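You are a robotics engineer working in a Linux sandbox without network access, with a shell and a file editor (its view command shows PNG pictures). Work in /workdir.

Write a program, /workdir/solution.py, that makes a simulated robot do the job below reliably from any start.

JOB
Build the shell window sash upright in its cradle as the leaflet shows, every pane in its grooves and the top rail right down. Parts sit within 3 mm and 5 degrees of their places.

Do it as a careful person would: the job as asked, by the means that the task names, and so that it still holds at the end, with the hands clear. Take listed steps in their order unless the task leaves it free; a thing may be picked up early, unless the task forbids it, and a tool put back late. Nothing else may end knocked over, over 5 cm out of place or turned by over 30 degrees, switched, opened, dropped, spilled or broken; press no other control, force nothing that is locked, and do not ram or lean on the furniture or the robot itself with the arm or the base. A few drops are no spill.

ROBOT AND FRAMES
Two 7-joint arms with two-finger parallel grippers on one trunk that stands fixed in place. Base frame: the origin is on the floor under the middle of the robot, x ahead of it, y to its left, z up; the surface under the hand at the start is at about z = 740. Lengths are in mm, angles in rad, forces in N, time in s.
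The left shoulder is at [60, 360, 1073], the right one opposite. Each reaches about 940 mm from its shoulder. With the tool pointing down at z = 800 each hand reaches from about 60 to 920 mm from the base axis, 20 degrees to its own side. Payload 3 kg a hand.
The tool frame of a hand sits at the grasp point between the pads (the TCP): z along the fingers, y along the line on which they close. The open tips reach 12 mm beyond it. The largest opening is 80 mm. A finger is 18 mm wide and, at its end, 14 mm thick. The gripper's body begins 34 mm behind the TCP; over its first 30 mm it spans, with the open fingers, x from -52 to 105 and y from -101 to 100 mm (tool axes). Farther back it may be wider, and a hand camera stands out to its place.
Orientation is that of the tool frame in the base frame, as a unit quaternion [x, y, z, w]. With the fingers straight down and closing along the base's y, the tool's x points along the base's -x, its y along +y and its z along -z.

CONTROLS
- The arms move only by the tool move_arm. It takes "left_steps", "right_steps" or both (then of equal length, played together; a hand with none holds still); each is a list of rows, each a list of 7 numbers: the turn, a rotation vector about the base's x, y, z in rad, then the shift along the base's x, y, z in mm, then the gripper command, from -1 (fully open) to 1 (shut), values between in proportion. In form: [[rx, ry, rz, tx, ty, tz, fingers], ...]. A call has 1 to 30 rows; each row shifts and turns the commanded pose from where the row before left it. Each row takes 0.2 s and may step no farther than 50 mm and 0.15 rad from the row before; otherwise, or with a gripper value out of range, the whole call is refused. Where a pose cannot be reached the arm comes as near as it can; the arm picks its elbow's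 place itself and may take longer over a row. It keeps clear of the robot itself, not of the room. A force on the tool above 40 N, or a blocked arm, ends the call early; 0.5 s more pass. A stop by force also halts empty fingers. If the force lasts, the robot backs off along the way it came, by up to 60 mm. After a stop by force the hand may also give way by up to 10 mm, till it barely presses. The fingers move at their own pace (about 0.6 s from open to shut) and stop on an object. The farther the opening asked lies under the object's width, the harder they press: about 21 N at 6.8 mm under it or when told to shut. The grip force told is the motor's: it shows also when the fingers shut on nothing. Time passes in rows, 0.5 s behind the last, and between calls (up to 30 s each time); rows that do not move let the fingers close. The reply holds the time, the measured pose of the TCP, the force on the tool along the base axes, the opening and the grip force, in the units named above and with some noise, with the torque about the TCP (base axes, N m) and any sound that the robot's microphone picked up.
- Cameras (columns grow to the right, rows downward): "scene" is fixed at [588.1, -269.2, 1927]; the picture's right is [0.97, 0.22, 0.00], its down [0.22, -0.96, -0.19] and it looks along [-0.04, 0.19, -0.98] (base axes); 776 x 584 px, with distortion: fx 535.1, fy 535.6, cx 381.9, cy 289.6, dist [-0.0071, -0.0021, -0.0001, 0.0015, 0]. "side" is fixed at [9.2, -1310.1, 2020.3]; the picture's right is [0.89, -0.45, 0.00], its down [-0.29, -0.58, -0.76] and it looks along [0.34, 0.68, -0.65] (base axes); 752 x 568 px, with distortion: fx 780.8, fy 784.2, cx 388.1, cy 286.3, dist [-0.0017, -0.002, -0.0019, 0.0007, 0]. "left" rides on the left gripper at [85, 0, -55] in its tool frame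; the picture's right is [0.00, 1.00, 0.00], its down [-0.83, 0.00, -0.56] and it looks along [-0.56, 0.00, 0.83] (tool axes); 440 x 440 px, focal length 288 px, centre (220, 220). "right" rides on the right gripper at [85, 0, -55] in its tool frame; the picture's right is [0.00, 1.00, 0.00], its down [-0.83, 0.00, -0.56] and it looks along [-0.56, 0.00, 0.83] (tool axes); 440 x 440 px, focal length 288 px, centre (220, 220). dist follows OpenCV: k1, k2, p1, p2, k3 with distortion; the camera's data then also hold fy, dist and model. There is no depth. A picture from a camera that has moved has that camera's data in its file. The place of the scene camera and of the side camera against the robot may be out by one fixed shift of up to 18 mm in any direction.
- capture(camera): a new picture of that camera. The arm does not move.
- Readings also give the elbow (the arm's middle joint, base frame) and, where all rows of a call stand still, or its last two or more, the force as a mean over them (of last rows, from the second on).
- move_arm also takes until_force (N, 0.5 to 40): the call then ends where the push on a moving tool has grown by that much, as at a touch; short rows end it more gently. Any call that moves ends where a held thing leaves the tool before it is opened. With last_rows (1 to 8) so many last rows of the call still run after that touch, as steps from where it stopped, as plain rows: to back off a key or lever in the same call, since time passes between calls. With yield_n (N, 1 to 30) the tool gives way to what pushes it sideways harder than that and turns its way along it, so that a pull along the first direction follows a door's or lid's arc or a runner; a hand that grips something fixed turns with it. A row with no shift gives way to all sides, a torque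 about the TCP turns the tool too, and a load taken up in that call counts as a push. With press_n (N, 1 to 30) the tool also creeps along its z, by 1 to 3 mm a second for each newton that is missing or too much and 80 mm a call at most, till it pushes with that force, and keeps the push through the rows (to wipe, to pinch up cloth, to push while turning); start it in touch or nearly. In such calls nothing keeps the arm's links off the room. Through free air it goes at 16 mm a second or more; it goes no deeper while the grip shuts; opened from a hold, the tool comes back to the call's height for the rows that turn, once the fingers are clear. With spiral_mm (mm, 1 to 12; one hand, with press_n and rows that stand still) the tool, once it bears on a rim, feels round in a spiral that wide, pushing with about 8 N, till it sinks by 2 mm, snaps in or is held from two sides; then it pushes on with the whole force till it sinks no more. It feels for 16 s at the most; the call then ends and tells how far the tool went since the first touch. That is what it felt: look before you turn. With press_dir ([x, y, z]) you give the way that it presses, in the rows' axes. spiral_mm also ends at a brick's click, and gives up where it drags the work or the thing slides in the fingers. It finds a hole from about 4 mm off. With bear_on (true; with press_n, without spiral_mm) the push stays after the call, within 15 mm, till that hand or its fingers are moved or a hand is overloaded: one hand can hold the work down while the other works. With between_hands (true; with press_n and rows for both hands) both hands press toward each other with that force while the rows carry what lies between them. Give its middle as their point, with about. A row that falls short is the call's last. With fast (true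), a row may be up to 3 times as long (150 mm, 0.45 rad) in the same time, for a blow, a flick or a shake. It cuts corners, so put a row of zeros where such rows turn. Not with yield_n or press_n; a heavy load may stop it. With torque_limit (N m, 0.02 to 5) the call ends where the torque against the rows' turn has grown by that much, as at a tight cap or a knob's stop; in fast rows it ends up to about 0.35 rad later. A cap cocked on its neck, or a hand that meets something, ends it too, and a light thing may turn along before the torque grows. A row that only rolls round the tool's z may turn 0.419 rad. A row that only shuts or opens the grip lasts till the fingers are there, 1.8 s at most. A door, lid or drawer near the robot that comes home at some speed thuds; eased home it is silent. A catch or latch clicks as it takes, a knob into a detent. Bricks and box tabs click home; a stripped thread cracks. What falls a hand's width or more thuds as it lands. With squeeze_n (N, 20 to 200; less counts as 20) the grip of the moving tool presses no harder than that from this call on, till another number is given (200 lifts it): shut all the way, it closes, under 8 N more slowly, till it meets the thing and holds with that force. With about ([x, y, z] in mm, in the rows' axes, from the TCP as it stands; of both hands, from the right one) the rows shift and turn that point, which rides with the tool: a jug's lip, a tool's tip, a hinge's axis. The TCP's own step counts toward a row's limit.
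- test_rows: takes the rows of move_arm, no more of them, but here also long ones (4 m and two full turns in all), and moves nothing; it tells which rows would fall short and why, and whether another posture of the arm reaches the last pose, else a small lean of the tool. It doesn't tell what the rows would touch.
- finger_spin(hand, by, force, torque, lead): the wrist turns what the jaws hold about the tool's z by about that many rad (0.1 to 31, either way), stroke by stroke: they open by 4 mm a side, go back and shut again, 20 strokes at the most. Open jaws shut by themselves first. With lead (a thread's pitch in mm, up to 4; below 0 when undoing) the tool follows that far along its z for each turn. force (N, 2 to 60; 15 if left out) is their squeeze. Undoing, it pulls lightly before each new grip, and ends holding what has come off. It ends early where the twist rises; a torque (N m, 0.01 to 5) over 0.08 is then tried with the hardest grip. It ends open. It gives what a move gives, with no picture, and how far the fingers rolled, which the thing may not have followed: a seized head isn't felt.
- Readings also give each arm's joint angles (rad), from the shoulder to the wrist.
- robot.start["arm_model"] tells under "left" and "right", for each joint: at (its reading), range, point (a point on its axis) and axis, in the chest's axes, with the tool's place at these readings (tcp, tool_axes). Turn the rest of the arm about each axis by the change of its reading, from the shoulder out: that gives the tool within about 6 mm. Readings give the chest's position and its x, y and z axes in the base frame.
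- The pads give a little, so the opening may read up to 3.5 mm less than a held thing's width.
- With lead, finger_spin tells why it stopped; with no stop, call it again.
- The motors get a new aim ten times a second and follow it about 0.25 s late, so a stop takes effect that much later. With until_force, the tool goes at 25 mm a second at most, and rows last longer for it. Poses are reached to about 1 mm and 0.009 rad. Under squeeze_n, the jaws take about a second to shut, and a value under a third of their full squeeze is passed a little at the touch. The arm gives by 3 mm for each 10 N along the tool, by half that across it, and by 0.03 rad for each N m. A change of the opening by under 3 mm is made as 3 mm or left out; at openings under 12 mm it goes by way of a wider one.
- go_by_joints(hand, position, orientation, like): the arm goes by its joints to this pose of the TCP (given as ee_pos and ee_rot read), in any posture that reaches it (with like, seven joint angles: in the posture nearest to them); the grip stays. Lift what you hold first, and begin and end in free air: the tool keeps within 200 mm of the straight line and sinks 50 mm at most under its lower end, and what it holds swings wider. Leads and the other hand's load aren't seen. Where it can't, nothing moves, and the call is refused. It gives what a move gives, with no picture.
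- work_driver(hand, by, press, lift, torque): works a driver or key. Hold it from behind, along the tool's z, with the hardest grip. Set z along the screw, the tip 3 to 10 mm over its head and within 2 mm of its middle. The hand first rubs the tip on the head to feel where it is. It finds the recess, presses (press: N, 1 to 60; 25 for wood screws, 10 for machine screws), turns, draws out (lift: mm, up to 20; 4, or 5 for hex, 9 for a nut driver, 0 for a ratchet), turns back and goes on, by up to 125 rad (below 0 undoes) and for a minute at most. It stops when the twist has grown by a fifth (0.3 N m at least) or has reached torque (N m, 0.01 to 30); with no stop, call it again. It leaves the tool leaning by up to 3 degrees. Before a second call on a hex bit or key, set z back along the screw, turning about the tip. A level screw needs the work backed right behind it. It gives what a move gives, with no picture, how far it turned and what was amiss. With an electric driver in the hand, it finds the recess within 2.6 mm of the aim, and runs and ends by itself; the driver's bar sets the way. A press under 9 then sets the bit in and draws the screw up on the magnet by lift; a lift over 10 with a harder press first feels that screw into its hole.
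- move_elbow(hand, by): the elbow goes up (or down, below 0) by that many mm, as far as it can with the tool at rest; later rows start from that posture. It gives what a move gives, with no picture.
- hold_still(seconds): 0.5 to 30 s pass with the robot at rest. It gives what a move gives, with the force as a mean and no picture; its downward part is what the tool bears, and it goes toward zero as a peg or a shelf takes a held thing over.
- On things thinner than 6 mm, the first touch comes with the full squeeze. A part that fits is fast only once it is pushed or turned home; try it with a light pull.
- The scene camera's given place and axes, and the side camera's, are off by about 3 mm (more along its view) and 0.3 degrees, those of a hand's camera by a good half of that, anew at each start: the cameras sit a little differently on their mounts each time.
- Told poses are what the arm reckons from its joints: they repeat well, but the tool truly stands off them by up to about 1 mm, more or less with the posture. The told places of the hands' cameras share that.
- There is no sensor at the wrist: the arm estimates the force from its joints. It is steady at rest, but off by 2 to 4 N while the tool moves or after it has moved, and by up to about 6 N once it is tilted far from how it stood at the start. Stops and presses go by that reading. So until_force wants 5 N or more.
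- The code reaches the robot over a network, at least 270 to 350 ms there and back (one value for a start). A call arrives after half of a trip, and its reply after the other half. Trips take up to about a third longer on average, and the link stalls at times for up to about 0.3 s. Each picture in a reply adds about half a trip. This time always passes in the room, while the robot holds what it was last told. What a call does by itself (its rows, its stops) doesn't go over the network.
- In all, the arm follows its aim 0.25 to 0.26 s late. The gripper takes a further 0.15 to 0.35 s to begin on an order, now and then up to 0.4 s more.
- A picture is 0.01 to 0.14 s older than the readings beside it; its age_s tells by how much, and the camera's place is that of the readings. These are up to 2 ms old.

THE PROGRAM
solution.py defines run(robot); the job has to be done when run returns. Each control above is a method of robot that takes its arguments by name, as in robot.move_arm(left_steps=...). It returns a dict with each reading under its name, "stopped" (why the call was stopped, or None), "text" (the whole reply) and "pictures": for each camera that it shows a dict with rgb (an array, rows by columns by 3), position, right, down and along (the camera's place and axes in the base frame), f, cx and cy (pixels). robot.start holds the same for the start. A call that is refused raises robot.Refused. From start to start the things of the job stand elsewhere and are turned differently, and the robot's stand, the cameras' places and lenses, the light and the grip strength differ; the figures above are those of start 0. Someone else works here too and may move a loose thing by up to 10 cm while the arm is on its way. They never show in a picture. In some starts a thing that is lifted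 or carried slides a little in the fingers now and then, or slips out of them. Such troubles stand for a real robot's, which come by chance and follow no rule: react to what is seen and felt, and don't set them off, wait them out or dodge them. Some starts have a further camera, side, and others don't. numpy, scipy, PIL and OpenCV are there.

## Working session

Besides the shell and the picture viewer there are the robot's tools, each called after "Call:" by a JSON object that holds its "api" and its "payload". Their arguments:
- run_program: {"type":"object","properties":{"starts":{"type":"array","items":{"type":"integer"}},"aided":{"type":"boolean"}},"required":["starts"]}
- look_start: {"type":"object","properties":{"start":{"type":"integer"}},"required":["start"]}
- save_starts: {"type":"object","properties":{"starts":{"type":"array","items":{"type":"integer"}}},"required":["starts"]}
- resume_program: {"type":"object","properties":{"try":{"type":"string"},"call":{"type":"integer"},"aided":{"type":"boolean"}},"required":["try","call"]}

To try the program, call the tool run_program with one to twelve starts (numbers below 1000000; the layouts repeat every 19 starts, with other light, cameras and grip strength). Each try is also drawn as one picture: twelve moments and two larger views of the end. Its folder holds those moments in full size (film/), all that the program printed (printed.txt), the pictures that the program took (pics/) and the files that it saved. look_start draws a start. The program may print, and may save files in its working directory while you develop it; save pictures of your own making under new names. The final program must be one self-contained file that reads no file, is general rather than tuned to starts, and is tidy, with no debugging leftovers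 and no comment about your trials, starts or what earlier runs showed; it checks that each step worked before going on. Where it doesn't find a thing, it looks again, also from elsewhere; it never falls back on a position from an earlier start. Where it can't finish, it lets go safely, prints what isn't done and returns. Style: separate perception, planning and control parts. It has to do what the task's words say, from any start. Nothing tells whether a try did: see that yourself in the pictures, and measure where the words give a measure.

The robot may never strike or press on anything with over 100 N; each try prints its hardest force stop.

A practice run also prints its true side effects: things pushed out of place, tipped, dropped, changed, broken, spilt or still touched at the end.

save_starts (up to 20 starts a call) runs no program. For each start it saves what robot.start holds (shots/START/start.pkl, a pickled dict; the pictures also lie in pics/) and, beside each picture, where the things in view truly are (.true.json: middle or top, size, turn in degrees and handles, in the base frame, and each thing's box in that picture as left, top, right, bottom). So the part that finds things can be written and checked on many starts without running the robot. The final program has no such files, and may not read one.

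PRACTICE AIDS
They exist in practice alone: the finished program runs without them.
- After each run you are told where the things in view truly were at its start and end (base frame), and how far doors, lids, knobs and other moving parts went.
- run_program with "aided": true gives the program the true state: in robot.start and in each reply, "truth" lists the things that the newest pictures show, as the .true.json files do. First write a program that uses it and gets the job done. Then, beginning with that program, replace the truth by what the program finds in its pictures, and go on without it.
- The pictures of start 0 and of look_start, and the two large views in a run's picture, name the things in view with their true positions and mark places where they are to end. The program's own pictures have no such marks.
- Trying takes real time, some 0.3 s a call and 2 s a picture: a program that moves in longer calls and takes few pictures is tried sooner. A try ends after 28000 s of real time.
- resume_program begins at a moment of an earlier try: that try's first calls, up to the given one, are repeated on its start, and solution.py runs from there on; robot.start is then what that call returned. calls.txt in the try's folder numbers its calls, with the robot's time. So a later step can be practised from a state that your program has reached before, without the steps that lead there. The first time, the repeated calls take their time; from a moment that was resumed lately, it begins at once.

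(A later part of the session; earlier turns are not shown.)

```bash
cd /workdir && cat src/21_find.py src/22_track.py src/30_arm.py
```

```text
def camera_mount(picture, opening):
    """How a hand's camera sits off its told place, from where it sees the open fingers."""
    edges = np.array([
        [(10.86, 13.03, -4.01), (10.95, 12.88, 7.99)], [(11.03, 7.99, -3.99), (10.74, 8.02, 8.01)],
        [(7.78, 8.8, 11.0), (7.77, 12.5, 10.94)], [(7.65, 1.01, 10.75), (7.9, 7.5, 10.87)],
        [(-8.75, 0.51, -5.01), (-8.85, 6.5, -5.13)], [(8.0, 6.68, -6.84), (-8.0, 6.75, -6.75)],
        [(10.78, 13.99, -6.22), (11.81, 18.44, -14.23)], [(-6.73, 6.61, -6.33), (-7.14, 11.95, -16.35)],
        [(11.53, 5.72, -6.42), (11.6, 12.35, -16.42)]])
    fingers = Shape([box(0.01, 0.01, 0.01)], mirrored(edges + (0, opening / 2, 0), "y"), 0.7)
    view = View(picture)
    fit = fit_shape(fingers, view.tool, (2, 2, 2, 0.15, 0.15, 0.15), [view])
    return inverse(CAMERA_IN_TOOL) @ inverse(fit.pose) @ view.tool @ CAMERA_IN_TOOL if fit.good() else np.eye(4)


# =============================================================================
# Perception: finding things on the table
# =============================================================================

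WORK_AREA = (250.0, -720.0), (1020.0, 620.0)


def warmth(rgb):
    """High on the sash's wood, against the table and the grey fixtures."""
    return np.log(np.maximum(rgb[..., 0] - 0.6 * rgb[..., 1] - 0.4 * rgb[..., 2], 0) + 8)


def paleness(rgb):
    """High on the grey fixtures and the leaflet, against the table and the wood."""
    return np.log(np.maximum(rgb[..., 2] - 0.45 * rgb[..., 0], 0) + 8)


def box_pairs(x, y):
    """Points just inside a rectangle's outline, and their partners just outside it."""
    inset = min(0.5 * y, 7.0)
    along = np.linspace(-1, 1, int(np.clip(x / 11, 4, 10))) * (x - 8)
    across = np.linspace(-1, 1, 3) * (y - inset)
    inner = [(a, s * (y - inset)) for a in along for s in SIGNS] + [(s * (x - 7), a) for a in across for s in SIGNS]
    outer = [(a, s * (y + 8)) for a in along for s in SIGNS] + [(s * (x + 8), a) for a in across for s in SIGNS]
    return np.array([inner, outer])


class Chart:
    """One measure of colour from several views, laid onto a level plane."""

    CELL = 3.0

    def __init__(self, views, measure, area, z, screens=()):
        self.low = np.array(area[0], float)
        xs, ys = (np.arange(a, b, self.CELL) for a, b in zip(*area))
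        self.points = np.stack([*np.meshgrid(xs, ys, indexing="ij"), np.full((len(xs), len(ys)), z)], -1)
        total, weight = np.zeros((2, len(xs), len(ys)))
        for view in views:
            rays, pixels = self.points - view.eye, view.project(self.points)
            trust = view.sample(view.clear(screens), pixels) * (rays @ view.pose[:3, 2] > 20)
            trust *= (rays[..., 2] / norm(rays, axis=2)) ** 6 * (view.focal[0] / rays[..., 2]) ** 4
            total += trust * view.sample(measure(cv2.GaussianBlur(view.rgb, (0, 0), 1.0)), pixels)
            weight += trust
        self.value = np.where(weight > 1e-5, total / (weight + 1e-12), np.nan).astype(np.float32)

    def blank(self, thing, margin=4.0):
        """Forgets what lies within a thing's outline."""
        cells = (apply(thing.pose, thing.shape.corners)[:, 1::-1] - self.low[::-1]) / self.CELL
        outline = cv2.convexHull(np.rint(cells).astype(np.int32))
        mask = np.zeros(self.value.shape, np.uint8)
        cv2.fillConvexPoly(mask, outline, 1)
        cv2.polylines(mask, [outline], True, 1, int(2 * margin / self.CELL) + 1)
        self.value[mask > 0] = np.nan

    def outlines(self, pairs, headings, contrast, least=0.35):
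        """Level poses at which the inner points of the pairs outshine the outer ones, best first."""
        pad = int(norm(pairs, axis=2).max() / self.CELL) + 2
        padded = np.pad(self.value / contrast, pad, constant_values=np.nan)
        rows, columns = self.value.shape
        best, best_heading = np.zeros((2, rows, columns), np.float32)
        for angle in headings:
            cells = np.rint(pairs @ turn(z=angle)[:2, :2].T / self.CELL).astype(int) + pad
            score = np.zeros_like(best)
            for (i, j), (k, m) in zip(*cells):
                step = padded[i:i + rows, j:j + columns] - padded[k:k + rows, m:m + columns]
                cv2.patchNaNs(step, 0.1)
                score += np.tanh(step)
            best_heading[score > best] = angle
            best = np.maximum(best, score)
        peaks = np.argwhere((best >= cv2.dilate(best, np.ones((7, 7), np.uint8))) & (best > least * pairs.shape[1]))
        peaks = sorted(map(tuple, peaks), key=lambda cell: -best[cell])
        return [shift(*self.points[cell][:2], TABLE) @ turn(z=float(best_heading[cell])) for cell in peaks]


def level_sigma(pose, slide, spin, lift=0.5):
    """The sigma of a thing that rests on one face: it slides and spins only."""
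    up = np.abs(pose[2, :3]) > 0.7
    return np.r_[np.where(up, lift, slide), np.where(up, spin, 0.1)]


def find_fixtures(views):
    """The leaflet, the cradle and the rack, as far as they are found."""
    chart = Chart(views, paleness, WORK_AREA, TABLE + 13)
    edge = np.linspace(-195, 195, 10)
    leaflet = np.array([[(9, y) for y in edge] + [(x, s * 198) for x in (8, 16, 24) for s in SIGNS],
                        [(-10, y) for y in edge] + [(x, s * 232) for x in (8, 16, 24) for s in SIGNS]])
    found = {}
    for kind, pairs, headings, contrast in (("leaflet", leaflet, np.arange(-20, 21, 2), 1.5),
                                            ("cradle", box_pairs(198, 42), np.arange(60, 121, 2), 0.4),
                                            ("rack", box_pairs(90, 106), np.arange(0, 180, 3), 0.4)):
        screens = screens_of(found.values())
        guesses = chart.outlines(pairs, deg(headings), contrast)[:3]
        fits = [fit_shape(SHAPES[kind], guess, level_sigma(guess, 5, 1.5), views, screens) for guess in guesses]
        fit = max(fits, key=lambda one: one.support, default=None)
        if fit and fit.good(0.35):
            found[kind] = Thing(kind, fit.pose)
            chart.blank(found[kind])
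    return found


def shows_groove(shape, pose, views, screens):
    """Whether a dark line runs along the middle of a lying part's upper face."""
    along = np.linspace(-1, 1, 30) * 0.85 * min(shape.high[0], 65)
    dips = []
    for view in views:
        points = apply(pose, corners(along, np.linspace(-6, 6, 13), shape.high[2:]))
        seen = view.sees(points, screens).reshape(30, 13).all(1)
        if seen.sum() > 8:
            profile = np.median(view.sample(view.smooth[..., 0], view.project(points).reshape(30, 13, 2))[seen], axis=0)
            dips.append(profile[3:-3].min() / min(profile[:4].max(), profile[-4:].max()))
    return min(dips, default=0.0) < 0.9


def fit_lying(kind, spot, views, screens, slide=4.0):
    """Fits a wooden part as lying at a spot of the table, with a groove up or else a side."""
    shape = SHAPES[kind]
    spin = np.degrees(0.4 * slide / shape.high[0]) + 1
    guess = raised(spot, shape.high[2])
    fit = fit_shape(shape, guess, level_sigma(guess, slide, spin), views, screens)
    if not shows_groove(shape, fit.pose, views, screens):
        guess = raised(spot, shape.high[1]) @ turn(x=np.pi / 2)
        fit = max(fit, fit_shape(shape, guess, level_sigma(guess, slide, spin), views, screens), key=lambda f: f.support)
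    return fit


def spot_of(pose):
    return shift(*pose[:2, 3], TABLE) @ turn(z=heading(pose))


def find_wood(views, wanted, known, area=WORK_AREA):
    """Finds wooden parts of the wanted kinds (a list, with repeats) apart from the known things."""
    wanted, found = list(wanted), []
    tall = [thing for thing in known if apply(thing.pose, thing.shape.corners)[:, 2].max() > TABLE + 60]
    chart = Chart(views, warmth, area, TABLE + 17, screens_of(tall))
    for thing in known:
        if thing not in tall:
            chart.blank(thing, 0 if thing.kind in ("cradle", "rack") else 4)
    for kinds, half, step in ((("rail",), (176, 13), 2), (("stile", "mullion"), (93, 11), 4), (("bar",), (30, 10), 12)):
        if not set(kinds) & set(wanted):
            continue
        tried, fits = [], []
        for spot in chart.outlines(box_pairs(*half), deg(np.arange(0, 180, step)), 0.6):
            if len(tried) < sum(map(wanted.count, kinds)) + 2 and not any(overlaps(spot, other, half) for other in tried):
                tried.append(spot)
                fits += [(kind, fit_lying(kind, spot, views, screens_of(known + found))) for kind in kinds if kind in wanted]
        for kind, fit in sorted(fits, key=lambda pair: -pair[1].support):
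            if kind in wanted and fit.good(0.5, 20) and not any(overlaps(fit.pose, other.pose, half) for other in found):
                wanted.remove(kind)
                found.append(Thing(kind, fit.pose))
                chart.blank(found[-1])
    return found


def overlaps(pose, other, half):
    along, across = np.abs((pose[:2, 3] - other[:2, 3]) @ turn(z=heading(other))[:2, :2])
    return along < 1.5 * half[0] and across < 14


# =============================================================================
# Perception: a closer look at things whose place is about known
# =============================================================================

def upright_pane(pose):
    """A pane that leans in the rack as it will hang in the fingers: plumb under its top edge."""
    return shift(*apply(pose, (0, 0, PANE_HALF))) @ turn(z=heading(pose)) @ shift(z=-PANE_HALF)


def look_closer(thing, view, things):
    """Fits a loose thing again near where it is believed to be."""
    screens = screens_of(things, thing)
    if thing.kind != "pane":
        return fit_lying(thing.kind, spot_of(thing.pose), [view], screens, 2.5)
    fit = fit_shape(thing.shape, thing.pose, (2, 1.5, 0.4, 1.5, 0.2, 0.5), [view], screens)
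    fit.pose = upright_pane(fit.pose)
    return fit


def fit_held(part, guess, view, screens, scale=1.0):
    """Fits a part in a hand, which can only have slid and turned between the flat pads."""
    across = np.abs(guess[:3, :3].T @ view.tool[:3, 1]) > 0.7
    sigma = np.r_[np.where(across, 0.5, 2.5 * scale), np.where(across, 2.0 * scale, 0.3)]
    return fit_shape(part.shape, guess, sigma, [view], screens)


# =============================================================================
# Planning: the arms and the room they have
# =============================================================================

SIDES = ("left", "right")
OUTWARD = {"left": 1, "right": -1}


def other_side(side):
    return "left" if side == "right" else "right"


def tool_pose(position, yaw=0.0, tilt=0.0):
    """The tool pointing down, then tilted so that its camera rises, then turned about the vertical."""
    return shift(*position) @ turn(z=yaw) @ turn(y=tilt) @ DOWN


def yaw_of(tool):
    return np.arctan2(-tool[0, 1], tool[1, 1])


class Arm:
    """The kinematics of one arm."""

    MARGIN = 0.1
    BALLS = np.array([75.0] * 4 + [68.0] * 4 + [55.0] * 2)

    def __init__(self, start, side):
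        model = start["arm_model"][side]
        chest = np.array(start["chest position"])
        self.at = np.array(model["at"])
        self.low, self.high = np.array(model["range"]).T
        self.low[3], self.low[5] = 0.5, -0.2
        self.axes = np.array(model["axis"]) / norm(model["axis"], axis=1, keepdims=True)
        self.points = np.array(model["point"]) + chest
        self.home = shift(*(chest + model["tcp"]))
        self.home[:3, :3] = Rotation.from_matrix(np.array(model["tool_axes"]).T).as_matrix()
        self.twists = np.zeros((7, 4, 4))
        self.twists[:, :3, :3] = np.cross(np.eye(3), self.axes[:, None])
        self.twists[:, :3, 3] = np.cross(self.points, self.axes)
        self.squares = self.twists @ self.twists

    def forward(self, joints):
        """The tool's pose, and each joint's axis and place."""
        angles = (joints - self.at)[:, None, None]
        frames = np.eye(4) + np.sin(angles) * self.twists + (1 - np.cos(angles)) * self.squares
        for k in range(1, 7):
            frames[k] = frames[k - 1] @ frames[k]
        axes = np.einsum("kij,kj->ki", frames[:, :3, :3], self.axes)
        points = np.einsum("kij,kj->ki", frames[:, :3, :3], self.points) + frames[:, :3, 3]
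        return frames[6] @ self.home, axes, points

    def settle(self, joints, target, free, rounds):
        """Turns the free joints as little as may be till the tool is at the target; None if it can't."""
        joints = joints.copy()
        for _ in range(rounds):
            tool, axes, points = self.forward(joints)
            error = np.r_[(target[:3, 3] - tool[:3, 3]) / 1000, rotvec(target[:3, :3] @ tool[:3, :3].T)]
            if norm(error) < 1e-3:
                return joints
            arms = (tool[:3, 3] - points) / 1000
            slopes = np.hstack([axes[:, [1, 2, 0]] * arms[:, [2, 0, 1]] - axes[:, [2, 0, 1]] * arms[:, [1, 2, 0]], axes])[free]
            step = slopes @ np.linalg.solve(slopes.T @ slopes + 1e-5 * np.eye(6), error)
            joints[free] += step * min(1.0, 0.5 / np.abs(step).max())
        return None

    def slack(self, joints):
        """How far the joints are from their nearest stop."""
        return -1.0 if joints is None else np.min(np.minimum(joints - self.low, self.high - joints) - self.MARGIN)

    def posture(self, target):
        """The joints, elbow up, that put the tool at the target; None if it is out of reach."""
        reach = target[:3, 3] - 207 * target[:3, 2] - self.points[0]
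        if norm(reach) > 810:
            return None
        bearing = np.arctan2(reach[1], reach[0])
        guess = np.array([bearing * self.axes[0, 2], 0.2, 0.0, 2.0, 0.0, 0.9, wrap(bearing - yaw_of(target))])
        joints = self.settle(guess, target, [0, 1, 3, 4, 5, 6], 16)
        if joints is not None:
            middle = (self.low[6] + self.high[6]) / 2
            joints[6] = middle + wrap(joints[6] - middle)
        return joints if self.slack(joints) > 0 else None

    def track(self, joints, poses):
        """The joints that the arm takes along the poses; None if it would run into a stop."""
        least, track = min(self.slack(joints) - 0.02, 0.0), []
        for pose in poses:
            previous, joints = joints, self.settle(joints, pose, slice(None), 5)
            if self.slack(joints) < least or np.abs(joints - previous).max() > 0.45:
                return None
            track.append(joints)
        return track

    def balls(self, joints):
        """The middles of the balls that hold the arm from its shoulder to its wrist."""
        _, axes, points = self.forward(joints)
        shoulder, elbow, wrist = points[[0, 3, 4]]
        return np.vstack([np.linspace(shoulder, elbow, 4), np.linspace(elbow, wrist, 5)[1:],
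                          wrist + 45 * axes[5], wrist - 45 * axes[5]])


class Room:
    """What a hand has to keep clear of: things, the table, the wall and the other arm."""

    FAR = 40.0

    def __init__(self, things, wall, other_hand=None, other_balls=None):
        self.clouds = [apply(thing.pose, thing.shape.skin) for thing in things]
        if other_hand is not None:
            self.clouds.append(apply(other_hand, hand_shape(80).skin))
        self.lows = np.array([cloud.min(0) for cloud in self.clouds])
        self.highs = np.array([cloud.max(0) for cloud in self.clouds])
        self.wall, self.other_balls = wall, other_balls

    def tall(self):
        points = np.vstack(self.clouds)
        return cKDTree(np.vstack([points[points[:, 2] > TABLE + 40], (0, 0, 0)]))

    def gap(self, shape, pose, table=True):
        """The room left round a shape.  The table counts as a little lower than it is."""
        outline = apply(pose, shape.corners)
        low, high = outline.min(0), outline.max(0)
        gap = min(self.FAR, self.wall - high[0], low[2] - TABLE + 5 if table else self.FAR)
        near = np.flatnonzero(((self.lows < high + gap) & (self.highs > low - gap)).all(1))
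        back = inverse(pose)
        if len(near):
            points = np.vstack([self.clouds[k] for k in near])
            points = points[((points > low - gap) & (points < high + gap)).all(1)]
            gap = shape.distance(apply(back, points)).min(initial=gap)
        if self.other_balls is not None:
            gap = min(gap, (shape.distance(apply(back, self.other_balls)) - Arm.BALLS).min())
        return gap

    def arm_gap(self, balls):
        gaps = np.minimum(self.tall.query(balls, distance_upper_bound=130)[0], balls[:, 2] - TABLE - 40)
        gaps = np.minimum(gaps, self.wall - balls[:, 0])
        if self.other_balls is not None:
            gaps = np.minimum(gaps, (norm(balls[:, None] - self.other_balls, axis=2) - Arm.BALLS).min(1))
        return (gaps - Arm.BALLS).min()


def line(start, end, step=30.0, swing=0.1, long_way=False):
    """Poses from the start (left out) to the end; the turn about the vertical may go the long way round."""
    yaw = wrap(yaw_of(end) - yaw_of(start))
    yaw -= 2 * np.pi * np.sign(yaw) * long_way
    lean = rotvec(inverse(start) @ turn(z=-yaw) @ end)
    count = int(max(norm(end[:3, 3] - start[:3, 3]) / step, (abs(yaw) + norm(lean)) / swing)) + 1
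    poses = []
    for share in np.arange(1, count + 1) / count:
        poses.append(turn(z=share * yaw) @ start @ turn(*(share * lean)))
        poses[-1][:3, 3] = start[:3, 3] + share * (end[:3, 3] - start[:3, 3])
    return poses


def moved_to(pose, x=None, y=None, z=None):
    pose = pose.copy()
    pose[:3, 3] = [old if new is None else new for old, new in zip(pose[:3, 3], (x, y, z))]
    return pose


def routes(start, end, lane):
    """Chains of poses from the start to the end: over the top, or along the lane in front of the sash."""
    chains = []
    for rise in (0, 40, 90, 150, 220, 300):
        height = max(start[2, 3], end[2, 3]) + rise
        up, down = moved_to(start, z=height), moved_to(end, z=height)
        near = raised(end, 10)
        chains += [[up, down], [up, moved_to(up, x=lane), moved_to(down, x=lane), down],
                   [up, moved_to(down, x=lane), down], [up, moved_to(up, x=lane), down],
                   [up, moved_to(down, x=lane), moved_to(near, x=lane), near],
                   [up, moved_to(up, x=lane), moved_to(down, x=lane), moved_to(near, x=lane), near],
                   [raised(start, rise), raised(end, rise)]]
    chains = [[start] + middle + [end] for middle in chains]
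    return sorted(chains, key=lambda poses: sum(norm((b - a)[:3, 3]) + 20 for a, b in chain(poses)))


def find_route(arm, joints, start, end, room, bodies, lane):
    """Poses that take the tool to the end with the bodies, (shape, pose in the tool), clear of the room."""
    def gap(pose):
        return min(room.gap(shape, pose @ place) for shape, place in bodies)

    tight = [min(gap(pose) - 1.5, 4.0) for pose in (start, end)]
    for wide, long_way in itertools.product((18.0, 9.0), (False, True)):
        for points in routes(start, end, lane):
            poses, needs = [], []
            for a, b in chain(points):
                if norm(a - b) > 0.01:
                    turning = abs(wrap(yaw_of(b) - yaw_of(a))) > 0.3
                    leg = line(a, b, long_way=long_way and turning)
                    straight = norm((a - b)[:3, :3]) < 0.01
                    leaving = straight and norm((b - start)[:2, 3]) < 1
                    arriving = straight and norm((a - end)[1:3, 3]) < 11 or straight and norm((a - end)[:2, 3]) < 1
                    poses += leg + leg[-1:]
                    needs += [tight[0] if leaving else tight[1] if arriving else wide] * (len(leg) + 1)
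            if all(gap(pose) >= need for pose, need in zip(poses, needs)):
                track = arm.track(joints, poses)
                if track is not None and all(room.arm_gap(arm.balls(q)) > wide / 2 for q in track):
                    return poses
    return None
```

```bash
cd /workdir && cat src/31_plan.py src/40_hand.py
```

```text
# =============================================================================
# Planning: the job, and ways to take a part and to put it somewhere
# =============================================================================

LOOK_RISE = 75.0
FLIPS = [np.diag([x, y, x * y, 1.0]) for x in SIGNS for y in SIGNS]


class Place:
    """A part's place in the cradle's frame, the level at which it enters, and how far it may slide down unheld."""

    def __init__(self, name, kind, pose, mouth, slide=0.0):
        self.name, self.kind, self.pose, self.slide = name, kind, pose, slide
        self.rise = mouth + 8.0 - apply(pose, SHAPES[kind].corners)[:, 2].min()


def leaflet_steps():
    cheeks, rail_top = 35.0, 43.0
    middle = rail_top + SHOULDER
    tips = middle + UPRIGHT_HALF
    standing = turn(y=np.pi / 2)
    openings = list(enumerate((114.0, 38.0, -38.0, -114.0), 1))
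    return [
        [Place("bottom rail", "rail", shift(z=rail_top - RAIL_HALF[2]), cheeks)],
        [Place(f"stile {k}", "stile", shift(x, 0, middle) @ standing, rail_top) for k, x in ((1, 157.0), (2, -157.0))],
        [Place(f"mullion {k}", "mullion", shift(x, 0, middle) @ standing, rail_top, 12.0) for k, x in ((1, 76.0), (2, 0.0), (3, -76.0))],
        [Place(f"lower pane {k}", "pane", shift(x, 0, middle - 36.7), tips, 92.0) for k, x in openings],
        [Place(f"short bar {k}", "bar", shift(x, 0, middle), tips, 60.0) for k, x in openings],
        [Place(f"upper pane {k}", "pane", shift(x, 0, middle + 36.7), tips, 22.0) for k, x in openings],
        [Place("top rail", "rail", shift(z=middle + SHOULDER + RAIL_HALF[2]), tips)],
    ]


class World:
    """The fixtures, the loose parts, and the parts built in by their places."""

    def __init__(self, fixtures, loose=(), built=()):
        self.fixtures, self.loose, self.built = fixtures, list(loose), dict(built)
        self.cradle, self.rack = fixtures["cradle"], fixtures["rack"]
        self.wall = fixtures["leaflet"].centre[0] + 205
        self.lane = self.cradle.centre[0] - 150

    def things(self, but=()):
        return [thing for thing in [*self.fixtures.values(), *self.loose, *self.built.values()] if thing not in but]

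    def goal(self, place):
        return self.cradle.pose @ place.pose

    def move_sash(self, pose):
        self.cradle.pose = pose
        for place, part in self.built.items():
            part.pose = self.goal(place)

    def later(self, places, loose):
        """The world once these places are filled as well, with these parts still loose."""
        return World(self.fixtures, loose, {**self.built, **{place: Thing(place.kind, self.goal(place)) for place in places}})

    def room(self, but=()):
        return Room(self.things(but), self.wall)


def grips(part, aside):
    """(cost, tool pose) of the grips on a part: those for building it in, or any for setting it aside."""
    top = apply(part.pose, part.shape.corners)[:, 2].max() - TABLE
    tilts = [(abs(tilt) / 5, tilt) for tilt in (0, 10, -10, 20, -20, 30, -30, 40, -40)]
    if part.kind == "pane":
        options = [(cost, 0, top - 4, tilt, 0) for cost, tilt in tilts[:7]]
    elif part.kind == "rail":
        options = [(cost + abs(x) / 8 + extra, x, top - depth, tilt, 0) for cost, tilt in tilts[:7]
                   for x in (0, 20, -20, 38, -38) for extra, depth in ((0, 11), (4, -3))]
    elif part.kind == "bar":
        options = [(cost + 4 * across, 0, 0, tilt, across) for cost, tilt in tilts for across in (0, 1)] if aside else [(0, 0, 0, 0, 0)]
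    elif aside:
        options = [(cost + abs(x) / 20, x, top - 10, tilt, 0) for cost, tilt in tilts for x in (0, 30, -30, 55, -55)]
    else:
        options = [(abs(tilt - 45) / 3 + abs(x - 59) / 4, x, 0, tilt, 0) for tilt in (33, 39, 45, 48) for x in (55, 59, 63)]
    for (cost, x, height, tilt, across), end in itertools.product(options, (0, np.pi)):
        tool = turn(z=end + across * np.pi / 2) @ tool_pose((x, 0, 0), 0, deg(tilt))
        lowest = apply(tool, hand_shape(40).corners)[:, 2].min()
        yield cost, spot_of(part.pose) @ raised(tool, max(height, 2.2 - lowest))


class Way:
    """How a hand takes a part, and where it lets go of it."""

    def __init__(self, part, side, take):
        self.part, self.side, self.take = part, side, take
        self.in_hand = inverse(take) @ part.pose
        self.width = np.ptp(apply(self.in_hand, part.shape.corners)[:, 1])
        self.opening = self.place = self.goal = self.put = None
        self.cost = self.lift = 0.0


class Planner:
    """Chooses hands, grips and free spots."""

    def __init__(self, arms):
        self.arms = arms

    def strain(self, side, poses, room):
        """The cost of bringing an arm to these poses: infinite where it can't get there."""
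        arm, cost = self.arms[side], 0.0
        for pose in poses:
            joints = arm.posture(pose)
            if joints is None or room.arm_gap(arm.balls(joints)) < 12:
                return np.inf
            cost = max(cost, 12 * (0.3 - arm.slack(joints)) + max(0.0, 1.2 - joints[3]))
        return cost

    @staticmethod
    def crowding(gap):
        return np.inf if gap < 3 else 1.5 * max(0.0, 7 - gap)

    def taking(self, way, room):
        """The cost of taking the part this way; sets the opening."""
        cost = self.strain(way.side, [way.take, raised(way.take, LOOK_RISE)], room)
        if cost == np.inf:
            return cost
        options = []
        for extra, spare in ((0, 26), (2, 14)):
            opening = round(min(way.width + spare, 80))
            gap = min(room.gap(hand_shape(opening), raised(way.take, by)) for by in (0, 15, 35, 55, LOOK_RISE))
            options.append((extra + self.crowding(gap), opening))
        extra, way.opening = min(options)
        return cost + extra

    def putting(self, way, goals, rise, slide, room):
        """The cost of bringing the part to the best of the goals; sets where the hand lets go."""
        best, hand = np.inf, hand_shape(round(min(way.width + 12, 80)))
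        for goal in goals:
            tool = goal @ inverse(way.in_hand)
            if tool[2, 2] > -0.5 or self.arms[way.side].posture(raised(tool, rise)) is None:
                continue
            lift = next((by for by in np.arange(max(0.0, slide - 26), slide + 1, 2) if room.gap(hand, raised(tool, by)) >= 3), None)
            if lift is None:
                continue
            put = raised(tool, lift)
            cost = self.strain(way.side, [put, raised(tool, rise), raised(put, 70)], room) + lift / 4
            cost += self.crowding(min(room.gap(hand, raised(put, by)) for by in ((8, 25, 50) if slide else (0, 12, 25, 50))))
            cost += 0.5 * abs(wrap(yaw_of(put) - yaw_of(way.take)))
            if cost < best:
                best, way.goal, way.put, way.lift = cost, goal, put, lift
        return best

    def best_way(self, world, parts, aside, putting):
        """The cheapest way to take one of the parts and put it as putting(way, room) says; None if there is none."""
        room, best = world.room(), None
        rooms = {part: world.room([part]) for part in parts}
        options = sorted(((cost, part, take) for part in parts for cost, take in grips(part, aside)), key=lambda one: one[0])
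        for (cost, part, take), side in itertools.product(options, SIDES):
            if best and cost >= best.cost - best.lift / 4 - 1.5:
                break
            way = Way(part, side, take)
            way.cost = cost + self.taking(way, room)
            if way.cost < (best.cost if best else np.inf):
                way.cost += putting(way, rooms[part])
                best = way if way.cost < (best.cost if best else np.inf) else best
        return best

    def into(self, world, parts, place):
        """A way to build one of the parts in at the place."""
        goals = [world.goal(place) @ flip for flip in FLIPS]
        way = self.best_way(world, parts, False, lambda one, room: self.putting(one, goals, place.rise, place.slide, room))
        if way:
            way.place = place
        return way

    def off_table(self, world, part):
        """A way to take the part at all."""
        return self.best_way(world, [part], True, lambda way, room: 0.0)

    @staticmethod
    def free_spots(world, part):
        """Poses on the bare table, in front of the sash and to its right, at which the part could lie."""
        x, y = world.cradle.centre[:2]
        wish = {"rail": (x - 175, y), "bar": (x - 140, y)}.get(part.kind, (min(x - 40, 560), y - 400))
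        resting = inverse(spot_of(part.pose)) @ part.pose
        room, spots = world.room([part]), []
        for dx, dy, angle in itertools.product(range(-245, 150, 35), range(-490, 300, 35), (90, 0, 45, 135)):
            pose = shift(x + dx, y + dy, TABLE) @ turn(z=deg(angle)) @ resting
            outline = apply(pose, part.shape.corners)
            if outline[:, 0].min() > x - 280 and outline[:, 1].min() > y - 560:
                spots.append((norm(pose[:2, 3] - wish) + 25 * (angle != 90), len(spots), pose))
        return (pose for _, _, pose in sorted(spots) if room.gap(part.shape, pose, table=False) > 32)

    def aside(self, world, part, suits):
        """A way to lay the part on a free spot that suits(part as it would lie there)."""
        if self.off_table(world, part) is None:
            return None
        for pose in itertools.islice(self.free_spots(world, part), 60):
            if suits(Thing(part.kind, pose)):
                goals = [pose, spot_of(pose) @ HALF_TURN @ inverse(spot_of(pose)) @ pose]
                way = self.best_way(world, [part], True, lambda one, room: self.putting(one, goals, 45.0, 0.0, room))
                if way:
                    return way
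        return None

    def handy(self, world, part, place):
        """A way to lay the part where it can be taken easily for the place."""
        def suits(moved):
            others = [thing for thing in world.loose if thing is not part]
            way = self.into(World(world.fixtures, others + [moved], world.built), [moved], place)
            return way is not None and self.taking(way, World(world.fixtures, others + [moved], world.built).room()) < 2.5
        return self.aside(world, part, suits)

    def next_way(self, world, places):
        """The next move of a step: a part into a place, else a part to a handy spot, else something out of its way."""
        parts = [part for part in world.loose if part.kind == places[0].kind]
        for place in places:
            way = self.into(world, parts, place)
            if way:
                return way
        for part in parts:
            way = self.handy(world, part, places[0])
            if way:
                return way
        for part, other in itertools.product([one for one in parts if not self.off_table(world, one)], world.loose):
            without = World(world.fixtures, [thing for thing in world.loose if thing is not other], world.built)
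            if other is not part and other.kind != "pane" and self.off_table(without, part):
                way = self.aside(world, other, lambda moved: True)
                if way:
                    return way
        return None

    def clearing(self, world, steps):
        """A move, if one is needed, that gets a part away from where the sash would shut it in."""
        for index, places in reversed(list(enumerate(steps))):
            kinds = {step[0].kind for step in steps[index:]}
            standing = [place for step in steps[:index] for place in step] + places[:-1]
            for part in world.loose:
                if part.kind == places[0].kind != "pane":
                    others = [thing for thing in world.loose if thing.kind in kinds - {part.kind}]
                    way = self.off_table(world.later(standing, others + [part]), part)
                    if way is None or way.cost > 9:
                        def suits(moved):
                            way = self.off_table(world.later(standing, others + [moved]), moved)
                            return way is not None and way.cost < 1.5
                        way = self.aside(world, part, suits)
                        if way:
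                            return way
        return None


def viewpoint(target, distance, yaw, slope):
    """The tool pose whose camera looks at the target, along the yaw and by the slope off the vertical."""
    camera = tool_pose((0, 0, 0), yaw, np.arctan2(0.5607, 0.828) - slope) @ CAMERA_IN_TOOL
    camera[:3, 3] = target - distance * camera[:3, 2]
    return camera @ inverse(CAMERA_IN_TOOL)


# =============================================================================
# Control: one hand
# =============================================================================

class Setback(Exception):
    """A move or a check did not work out."""


class Hand:
    """Moves one hand, and knows what it holds."""

    def __init__(self, robot, side, readings):
        self.robot, self.side, self.readings = robot, side, readings
        self.arm = Arm(robot.start, side)
        self.mount = camera_mount(robot.start["pictures"][side], self.width)
        self.opening = 80.0
        self.part = self.in_hand = None
        self.rest = tool_pose((260, 520 * OUTWARD[side], 1080))

    @property
    def pose(self):
        pose = shift(*self.readings[self.side + "_ee_pos"])
        pose[:3, :3] = Rotation.from_quat(self.readings[self.side + "_ee_rot"]).as_matrix()
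        return pose

    @property
    def joints(self):
        return np.array(self.readings[self.side + "_joint angles"])

    @property
    def width(self):
        return self.readings[self.side + "_grip_width"]

    def bodies(self):
        """The hand and its load as (shape, pose in the tool frame)."""
        hand = [(hand_shape(round(max(self.width, self.opening))), np.eye(4))]
        return hand + ([(self.part.shape, self.in_hand)] if self.part else [])

    def screens(self):
        return [(hand_shape(round(self.width)), self.pose)]

    def look(self):
        picture = self.robot.capture(camera=self.side)["pictures"][self.side]
        return View(picture, self.mount, self.width)

    def follow(self, poses, **options):
        """Runs through the poses.  Returns why it ended early, or None."""
        fingers = 1 - self.opening / 40
        rows = [[*map(float, rotvec(b @ inverse(a))), *map(float, (b - a)[:3, 3]), fingers]
                for a, b in chain([self.pose] + list(poses))]
        for first in range(0, len(rows), 30):
            reply = self.robot.move_arm(**{self.side + "_steps": rows[first:first + 30]}, **options)
            self.readings.update(reply)
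            if self.part and self.width < np.ptp(apply(self.in_hand, self.part.shape.corners)[:, 1]) * 0.4:
                raise Setback(f"the {self.part.kind} slipped out of the {self.side} hand")
            if reply["stopped"] or "out of reach" in reply["text"]:
                return reply["stopped"] or "out of reach"
        return None

    def move(self, poses):
        trouble = self.follow(poses)
        if trouble:
            raise Setback(f"the {self.side} arm was stopped: {trouble}")

    def go(self, pose, step=20.0):
        self.move(line(self.pose, pose, step))

    def settle(self, pose):
        """Goes straight to a pose near by, and corrects what it misses."""
        for _ in range(3):
            self.go(pose, 10.0)
            miss = difference(self.pose, pose)
            if norm(miss[:3]) < 0.45 and norm(miss[3:]) < 0.004:
                break

    def feel(self, pose, force):
        """Goes straight to a pose, but stops at a touch.  Returns how far short of it the hand is."""
        self.follow(line(self.pose, pose, 4.0), until_force=force)
        return norm((self.pose - pose)[:3, 3])

    def set_fingers(self, opening):
        self.opening = opening
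        self.follow([self.pose])

    def straighten(self):
        """Brings the elbow back up where it has drifted off."""
        pose, joints = self.pose, self.arm.posture(self.pose)
        if joints is not None and np.abs(joints - self.joints).max() > 0.35:
            try:
                self.readings.update(self.robot.go_by_joints(
                    hand=self.side, position=pose[:3, 3].tolist(), like=joints.tolist(),
                    orientation=Rotation.from_matrix(pose[:3, :3]).as_quat().tolist()))
            except self.robot.Refused:
                self.readings.update(self.robot.move_elbow(hand=self.side, by=300))
```

```bash
cd /workdir && cat src/41_job.py dev/hook.py dev/util.py dev/ev.py dev/sv.py dev/p1.py dev/draw.py
```

```text
# =============================================================================
# Control: the job
# =============================================================================

STOCK = ["rail"] * 2 + ["stile"] * 2 + ["mullion"] * 3 + ["bar"] * 4


class Builder:
    """Works through the leaflet's steps."""

    def __init__(self, robot):
        self.robot = robot
        readings = dict(robot.start)
        self.hands = {side: Hand(robot, side, readings) for side in SIDES}
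        self.planner = Planner({side: hand.arm for side, hand in self.hands.items()})
        self.steps = leaflet_steps()
        self.world = None

    # ---- getting about ----

    def other(self, hand):
        return self.hands[other_side(hand.side)]

    def room(self, hand):
        other = self.other(hand)
        things = self.world.things([hand.part]) if self.world else []
        return Room(things, self.world.wall if self.world else 1000.0, other.pose, other.arm.balls(other.joints))

    def route(self, hand, pose):
        lane = self.world.lane if self.world else 450.0
        return find_route(hand.arm, hand.joints, hand.pose, pose, self.room(hand), hand.bodies(), lane)

    def travel(self, hand, pose):
        poses = self.route(hand, pose)
        if poses is None:
            raise Setback(f"no clear route for the {hand.side} hand")
        hand.move(poses)

    def park(self, hand):
        if norm((hand.pose - hand.rest)[:3, 3]) > 10:
            self.travel(hand, hand.rest)
            hand.straighten()

    def look_at(self, hand, target, stances):
        """A picture of the target from the first (distance, yaw, slope) that the hand can get to, or None."""
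        room = self.room(hand)
        for distance, yaw, slope in stances:
            pose = viewpoint(np.array(target, float), distance, deg(yaw), deg(slope))
            joints = hand.arm.posture(pose)
            if joints is not None and room.gap(hand_shape(80), pose) > 35 and room.arm_gap(hand.arm.balls(joints)) > 30:
                poses = self.route(hand, pose)
                if poses:
                    hand.opening = 80.0
                    hand.move(poses)
                    return hand.look()
        return None

    # ---- finding things ----

    def survey(self):
        views = []
        self.park(self.hands["left"])
        for side, targets in (("right", [(480, -60), (790, -60), (790, -460), (480, -460)]), ("left", [(480, 330), (790, 330)])):
            hand = self.hands[side]
            for x, y in targets:
                views.append(self.look_at(hand, (x, y, TABLE), [(450, 0, 10), (450, 0, 20), (450, 0, 30)]))
            self.park(hand)
        views = [view for view in views if view]
        fixtures = find_fixtures(views)
        fixtures["cradle"].pose = spot_of(fixtures["cradle"].pose)
        fixtures["rack"].pose = spot_of(fixtures["rack"].pose)
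        loose = find_wood(views, STOCK, list(fixtures.values()))
        loose += [Thing("pane", fixtures["rack"].pose @ slot) for slot in RACK_SLOTS]
        self.world = World(fixtures, loose)

    def watch(self, hand, place):
        """A picture of a place from the front, with its camera's pose set right against the sash."""
        world = self.world
        target = world.goal(place)[:3, 3] + (0, 0, 0.5 * place.rise - (50 if place.kind in ("stile", "mullion") else 0))
        stances = [(distance, -OUTWARD[hand.side] * yaw, slope)
                   for distance in (310, 370, 440) for yaw in (30, 45, 15, 60) for slope in (55, 45)]
        view = self.look_at(hand, target, stances)
        if view:
            self.register(view, hand)
        return view

    def register(self, view, hand):
        world = self.world
        members = [(part.shape, place.pose) for place, part in world.built.items() if part.kind != "pane"]
        shape = Shape.joined(members or [(world.cradle.shape, np.eye(4))])
        other = self.other(hand)
        screens = other.screens() + screens_of([world.cradle] * bool(members) + [world.rack])
        screens += [(other.part.shape, other.pose @ other.in_hand)] if other.part else []
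        fit = fit_shape(shape, world.cradle.pose, (1.5, 1.5, 1.5, 0.15, 0.15, 0.2), [view], screens)
        if fit.good(0.5):
            world.move_sash(spot_of(world.cradle.pose @ twist(0.3 * difference(world.cradle.pose, fit.pose))))
            view.pose = world.cradle.pose @ inverse(fit.pose) @ view.pose

    # ---- taking and putting ----

    def take(self, way):
        hand, part, world = self.hands[way.side], way.part, self.world
        self.park(self.other(hand))
        hand.opening = way.opening
        self.travel(hand, raised(way.take, LOOK_RISE))
        view = hand.look()
        fit = look_closer(part, view, world.things())
        if not fit.good():
            self.find_again(part, view)
            raise Setback(f"a {part.kind} was not where it had been")
        part.pose = fit.pose
        take = part.pose @ inverse(way.in_hand)
        hand.go(raised(take, 35))
        if hand.feel(raised(take, 6), 9) < 3:
            hand.settle(raised(take, 5))
        if hand.feel(take, 9) > 2.5:
            raise Setback(f"the fingers met something on the way down to a {part.kind}")
        hand.set_fingers(0)
        if not -3.6 < hand.width - way.width < 1.5 or hand.width < 0.4:
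            raise Setback(f"the fingers did not close on the {part.kind}")
        hand.part, hand.in_hand = part, way.in_hand
        world.loose.remove(part)

    def find_again(self, part, view):
        world = self.world
        world.loose.remove(part)
        area = part.centre[:2] - 300, part.centre[:2] + 300
        hand = self.hands["right" if part.centre[1] < 0 else "left"]
        self.park(self.other(hand))
        views = [self.look_at(hand, part.centre, [(380, 0, 10), (380, 0, 25), (420, 0, 35)])]
        world.loose += find_wood(views, [part.kind], world.things(), area)

    def release(self, hand):
        part, hand.part = hand.part, None
        part.pose = hand.pose @ hand.in_hand
        hand.set_fingers(min(hand.width + 12, 80))
        return part

    def set_aside(self, way):
        hand = self.hands[way.side]
        self.travel(hand, raised(way.put, 45))
        hand.go(raised(way.put, 20))
        hand.feel(way.put, 8)
        part = self.release(hand)
        part.pose = way.goal
        self.world.loose.append(part)
        hand.go(raised(way.put, LOOK_RISE))

    def held_pose(self, hand, outside):
        """Measures where the held part sits in the hand, against the sash."""
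        part, world = hand.part, self.world
        pose = hand.pose @ hand.in_hand
        screens = screens_of(world.things())
        if part.kind != "pane":
            own = hand.look()
            fit = fit_held(part, pose, own, screens)
            pose = fit.pose if fit.good() else pose
        if outside:
            sigma = (3, 1, 3, 0.3, 3, 0.3) if part.kind == "pane" else (1.3, 1.3, 1.3, 0.3, 0.4, 0.3)
            fit = fit_shape(part.shape, pose, sigma, [outside], screens + hand.screens())
            pose = fit.pose if fit.good() else pose
        hand.in_hand = inverse(hand.pose) @ pose

    def build_in(self, way):
        hand, place, world = self.hands[way.side], way.place, self.world
        flip = inverse(world.goal(place)) @ way.goal
        self.travel(hand, raised(way.put, place.rise - way.lift))
        self.held_pose(hand, self.watch(self.other(hand), place))
        tool = world.goal(place) @ flip @ inverse(hand.in_hand)
        hand.settle(raised(tool, place.rise - 5))
        short = hand.feel(raised(tool, way.lift if way.lift else -1.5), 12)
        part = self.release(hand)
        part.pose = world.goal(place)
        world.built[place] = part
        hand.go(raised(hand.pose, 70))
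        view = self.other(hand).look()
        self.register(view, self.other(hand))
        fit_shape(part.shape, part.pose, (1, 1, 5, 0.5, 0.5, 0.5) if abs(part.pose[2, 2]) > 0.7 else (5, 1, 1, 0.5, 0.5, 0.5), [view], screens_of(world.things(), part) + hand.screens())

    def carry_out(self, way):
        self.take(way)
        (self.build_in if way.place else self.set_aside)(way)

    def build(self):
        self.survey()
        for index, places in enumerate(self.steps):
            for attempt in range(8 if index == 1 else 0):
                way = self.planner.clearing(self.world, self.steps[1:])
                if way is None:
                    break
                self.attempt(way)
            for attempt in range(3 * len(places) + 4):
                empty = [place for place in places if place not in self.world.built]
                if not empty:
                    break
                way = self.planner.next_way(self.world, empty)
                if way is None:
                    raise Setback(f"no way to the {empty[0].name}")
                self.attempt(way)
        for hand in self.hands.values():
            self.park(hand)

    def attempt(self, way):
        try:
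            self.carry_out(way)
        except Setback as setback:
            print(setback)
            if "was not where" not in str(setback):
                raise


def run(robot):
    builder = Builder(robot)
    try:
        builder.build()
    except Setback as setback:
        print("Not done:", setback)


# ---- development logging ----
import pickle as _pk, time as _time, traceback as _tb, inspect as _insp
_plain_run = run
_LOG = open('log.txt', 'w'); _EV = open('events.pkl', 'wb'); _N = [0]; _T = [0.0]; _TRUTH = [None]
np.set_printoptions(precision=1, suppress=True, linewidth=220)
def _log(*a):
    print(f'[{_N[0]} t{_T[0]:.0f}]', *a, file=_LOG, flush=True)
def _ev(*a):
    _pk.dump((_N[0],) + a, _EV); _EV.flush()
_print = print
class _Robot:
    def __init__(s, r): s.r = r; s.start = r.start; s.Refused = r.Refused; _ev('start', r.start)
    def __getattr__(s, name):
        def call(**k):
            _N[0] += 1
            try: r = getattr(s.r, name)(**k)
            except s.Refused as e: _log('REFUSED', name, e); raise
            _T[0] = r.get('time', _T[0]); _ev('call', name, k, r)
            if r.get('truth'): _TRUTH[0] = r['truth']
            extra = [l for l in r['text'].split('\n') if not l.startswith(('left_', 'right_', 'time', 'chest', 'left joints', 'right joints', 'taken', 'truth'))]
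            if name != 'capture' and (r.get('stopped') or extra): _log(name, {a: b for a, b in k.items() if 'steps' not in a and a not in ('like', 'position', 'orientation')}, r.get('stopped'), '|'.join(extra)[:300])
            return r
        return call
_fit = fit_shape
def fit_shape(shape, guess, sigma, views, screens=(), search=True):
    f = _fit(shape, guess, sigma, views, screens, search)
    kind = next((k for k, v in SHAPES.items() if v is shape), 'other'); who = _insp.stack(0)[1].function
    if len(views) == 1:
        d = difference(guess, f.pose); t = ''
        near = [x for x in (_TRUTH[0] or []) if kind in x['name'] and norm(np.array(x['centre']) - f.pose[:3, 3]) < 25]
        if near: t = f" truth-fit {np.array(near[0]['centre']) - f.pose[:3, 3]}"
        _log(' fit', who, kind, f'{f.support:.2f}/{f.count}', (f.pose - guess)[:3, 3], np.degrees(guess[:3, :3] @ d[3:]), t)
        _ev('fit', who, kind, guess, f.pose, views[0].pose, f.support)
    return f
def _wrap(cls, name, before=None, after=None):
    g = getattr(cls, name)
    def f(self, *a, **k):
        if before: before(self, *a, **k)
        try: r = g(self, *a, **k)
        except Setback as e:
            if not getattr(e, 'seen', 0): e.seen = 1; _log('SETBACK', e)
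            raise
        if after: after(self, r, *a, **k)
        return r
    setattr(cls, name, f)
def _way(s, w):
    _log('==', w.place.name if w.place else f'aside {w.part.kind} to {w.goal[:3, 3]}', w.side, 'from', w.part.centre, f'tilt {np.degrees(np.arccos(min(1, -w.take[2, 2]))):.0f} cost {w.cost:.1f} lift {w.lift} open {w.opening} cpu {_time.process_time():.0f}')
    _ev('world', w.place and w.place.name, [(t.kind, t.pose) for t in s.world.things()])
_wrap(Builder, 'carry_out', _way)
_wrap(Builder, 'survey', None, lambda s, r: _log('survey', ' '.join(f'{t.kind}{t.centre.round()}' for t in s.world.things() if t.kind != 'pane')))
_wrap(Hand, 'feel', None, lambda s, r, p, f: _log(' feel', f, (s.pose - p)[:3, 3], np.degrees(rotvec(s.pose @ inverse(p))), 'F', s.readings[s.side + '_ft_force']))
_wrap(Hand, 'set_fingers', None, lambda s, r, o: _log(' fingers', round(o), s.width, s.readings[s.side + '_grip_force']))
_wrap(Hand, 'settle', None, lambda s, r, p: _log(' settle', (s.pose - p)[:3, 3], np.degrees(rotvec(s.pose @ inverse(p))).round(2).tolist()))
def run(robot):
    try: _plain_run(_Robot(robot))
    except Exception: _log(_tb.format_exc()); print(_tb.format_exc()[-600:])
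    _log('end')
import pickle,glob,numpy as np,cv2,sys,json
sys.path.insert(0,'/workdir/dev')
from mont import mont
def load_src(upto='99'):
    ns={}
    for f in sorted(glob.glob('/workdir/src/*.py')):
        if f.split('/')[-1][:2]<=upto: exec(compile(open(f).read(),f,'exec'),ns)
    return ns
def cap(run,n):
    r=pickle.load(open(glob.glob(f'/workdir/runs/{run}*/cap_{n:03d}*')[0],'rb')); return list(r['pictures'].values())[0]
def overlay(S,view,items,sc=2,screens=()):
    im=cv2.resize(view.rgb[:,:,::-1].astype('u1'),None,fx=sc,fy=sc,interpolation=cv2.INTER_CUBIC)
    for shape,pose in items:
        p=S['Probes'](shape,pose,view,list(screens)+[i for i in items if i[1] is not pose],4)
        if not p.count: continue
        miss,w=S['match_edges']([p])
        for q,m,ww in zip(p.pixels,miss,w):
            c=(0,255,0) if ww>0 and abs(m)<0.9 else (0,0,255)
            cv2.circle(im,tuple(np.rint(((q+0.5)*sc-0.5)*16).astype(int)),12,c,-1,cv2.LINE_AA,4)
    return im
from util import *
def events(run):
    f=open(glob.glob(f'/workdir/runs/{run}*/events.pkl')[0],'rb'); out=[]
    try:
        while True: out.append(pickle.load(f))
    except EOFError: return out
def pic(E,n):
    return next(list(e[4]['pictures'].values())[0] for e in E if e[0]==n and e[1]=='call')
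def crop(S,p,point,half=60,sc=4):
    v=S['View'](p); c=v.project(np.array(point,float)); 
    M=np.array([[sc,0,half*sc-c[0]*sc],[0,sc,half*sc-c[1]*sc]]); im=cv2.warpAffine(p['rgb'][:,:,::-1].copy(),M,(2*half*sc,2*half*sc),flags=cv2.INTER_CUBIC)
    return im[::-1,::-1].copy() if p['down'][2]>0 else im
from util import *
def survey(s):
    return pickle.load(open(glob.glob(f'/workdir/runs/00[56]_start{s}/survey.pkl')[0],'rb'))
KIND={'sash rail':'rail','sash stile':'stile','sash mullion':'mullion','short bar':'bar','shell pane':'pane'}
def truth(s):
    out=[]
    for f in glob.glob(f'/workdir/shots/{s}/pics/*.true.json'):
        for t in json.load(open(f))['things']:
            k=(KIND.get(t['name'],t['name']),tuple(t['centre']),t['yaw'])
            if k not in out: out.append(k)
    return out
from sv import *
import time
S=load_src(); globals().update(S)
np.set_printoptions(precision=0,suppress=True,linewidth=200)
def load_world(s):
    fx,W=pickle.load(open(f'world_{s}.pkl','rb')); fx={k:Thing(k,v) for k,v in fx.items()}
    fx['cradle'].pose[2,3]=740
    loose=[Thing(k,shift(*c)@turn(z=deg(y))) for k,c,y in truth(s) if k in('rail','stile','mullion')]
    loose+=[Thing(k,raised(spot_of(p),7)) for k,p in W if k=='bar']
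    if s==5: loose.append(Thing('bar',shift(900,-372,747)))
    loose+=[Thing('pane',moved_to(fx['rack'].pose,z=740)@r) for r in RACK_SLOTS]
    return World(fx,loose)
def desc(w):
    t=np.degrees(np.arccos(-w.take[2,2]))
    return f"{(w.place.name.replace(' ','')[0]+w.place.name[-1]) if w.place else '>'+w.part.kind+str(w.goal[:2,3])}:{w.side[0]}{t:.0f}c{w.cost-w.lift/4:.0f}"+(f'^{w.lift:.0f}' if w.lift else '')
if __name__=='__main__':
  for s in map(int,sys.argv[1:]):
    st=pickle.load(open(f'../shots/{s}/start.pkl','rb')); arms={h:Arm(st,h) for h in SIDES}; P=Planner(arms); world=load_world(s); steps=leaflet_steps(); out=[]; t=time.time()
    def do(w):
        arm=arms[w.side]; park=tool_pose((250,520*OUTWARD[w.side],1080)); look=raised(w.take,LOOK_RISE)
        r1=find_route(arm,arm.posture(park),park,look,world.room(),[(hand_shape(w.opening),np.eye(4))],world.lane)
        hov=raised(w.put,(w.place.rise if w.place else 45)-w.lift)
        r2=find_route(arm,arm.posture(w.take),w.take,hov,world.room([w.part]),[(hand_shape(round(w.width)),np.eye(4)),(w.part.shape,w.in_hand)],world.lane)
        w.part.pose=w.goal
        if w.place: world.loose.remove(w.part); world.built[w.place]=w.part
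        r3=find_route(arm,arm.posture(w.put),w.put,park,world.room(),[(hand_shape(round(w.width+12)),np.eye(4))],world.lane)
        out.append(desc(w)+''.join(f'!R{k}' for k,r in enumerate((r1,r2,r3)) if r is None))
    for i,places in enumerate(steps):
        if i==1:
            for k in range(8):
                w=P.clearing(world,steps[1:])
                if not w: break
                do(w)
        for k in range(12):
            todo=[p for p in places if p not in world.built]
            if not todo: break
            w=P.next_way(world,todo)
            if not w: out.append('FAIL '+todo[0].name); world=world.later(todo,world.loose); break
            do(w)
    print(s,f'{time.time()-t:.0f}s',' '.join(out),flush=True)
from p1 import *
def draw(world,label='',sc=0.5):
    im=np.full((int(800*sc),int(1400*sc),3),40,'u1')
    px=lambda P:np.c_[(700-P[:,1])*sc,(1050-P[:,0])*sc].astype('i4')
    for t in world.things():
        col={'cradle':(120,120,120),'rack':(120,120,120),'leaflet':(200,200,200),'pane':(255,255,255)}.get(t.kind,(60,140,230))
        for s in t.shape.solids: cv2.fillConvexPoly(im,cv2.convexHull(px(apply(t.pose,s))),col)
    for x in range(300,1001,100): cv2.putText(im,str(x),(0,int((1050-x)*sc)),0,.35,(0,255,0))
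    for y in range(-600,601,200): cv2.putText(im,str(y),(int((700-y)*sc),im.shape[0]-3),0,.35,(0,255,0))
    cv2.putText(im,label,(40,25),0,.8,(0,255,255),2); return im
if __name__=='__main__':
    mont([draw(load_world(int(s)),s,0.45) for s in sys.argv[1:]],'../v/a.png',3,1)
```

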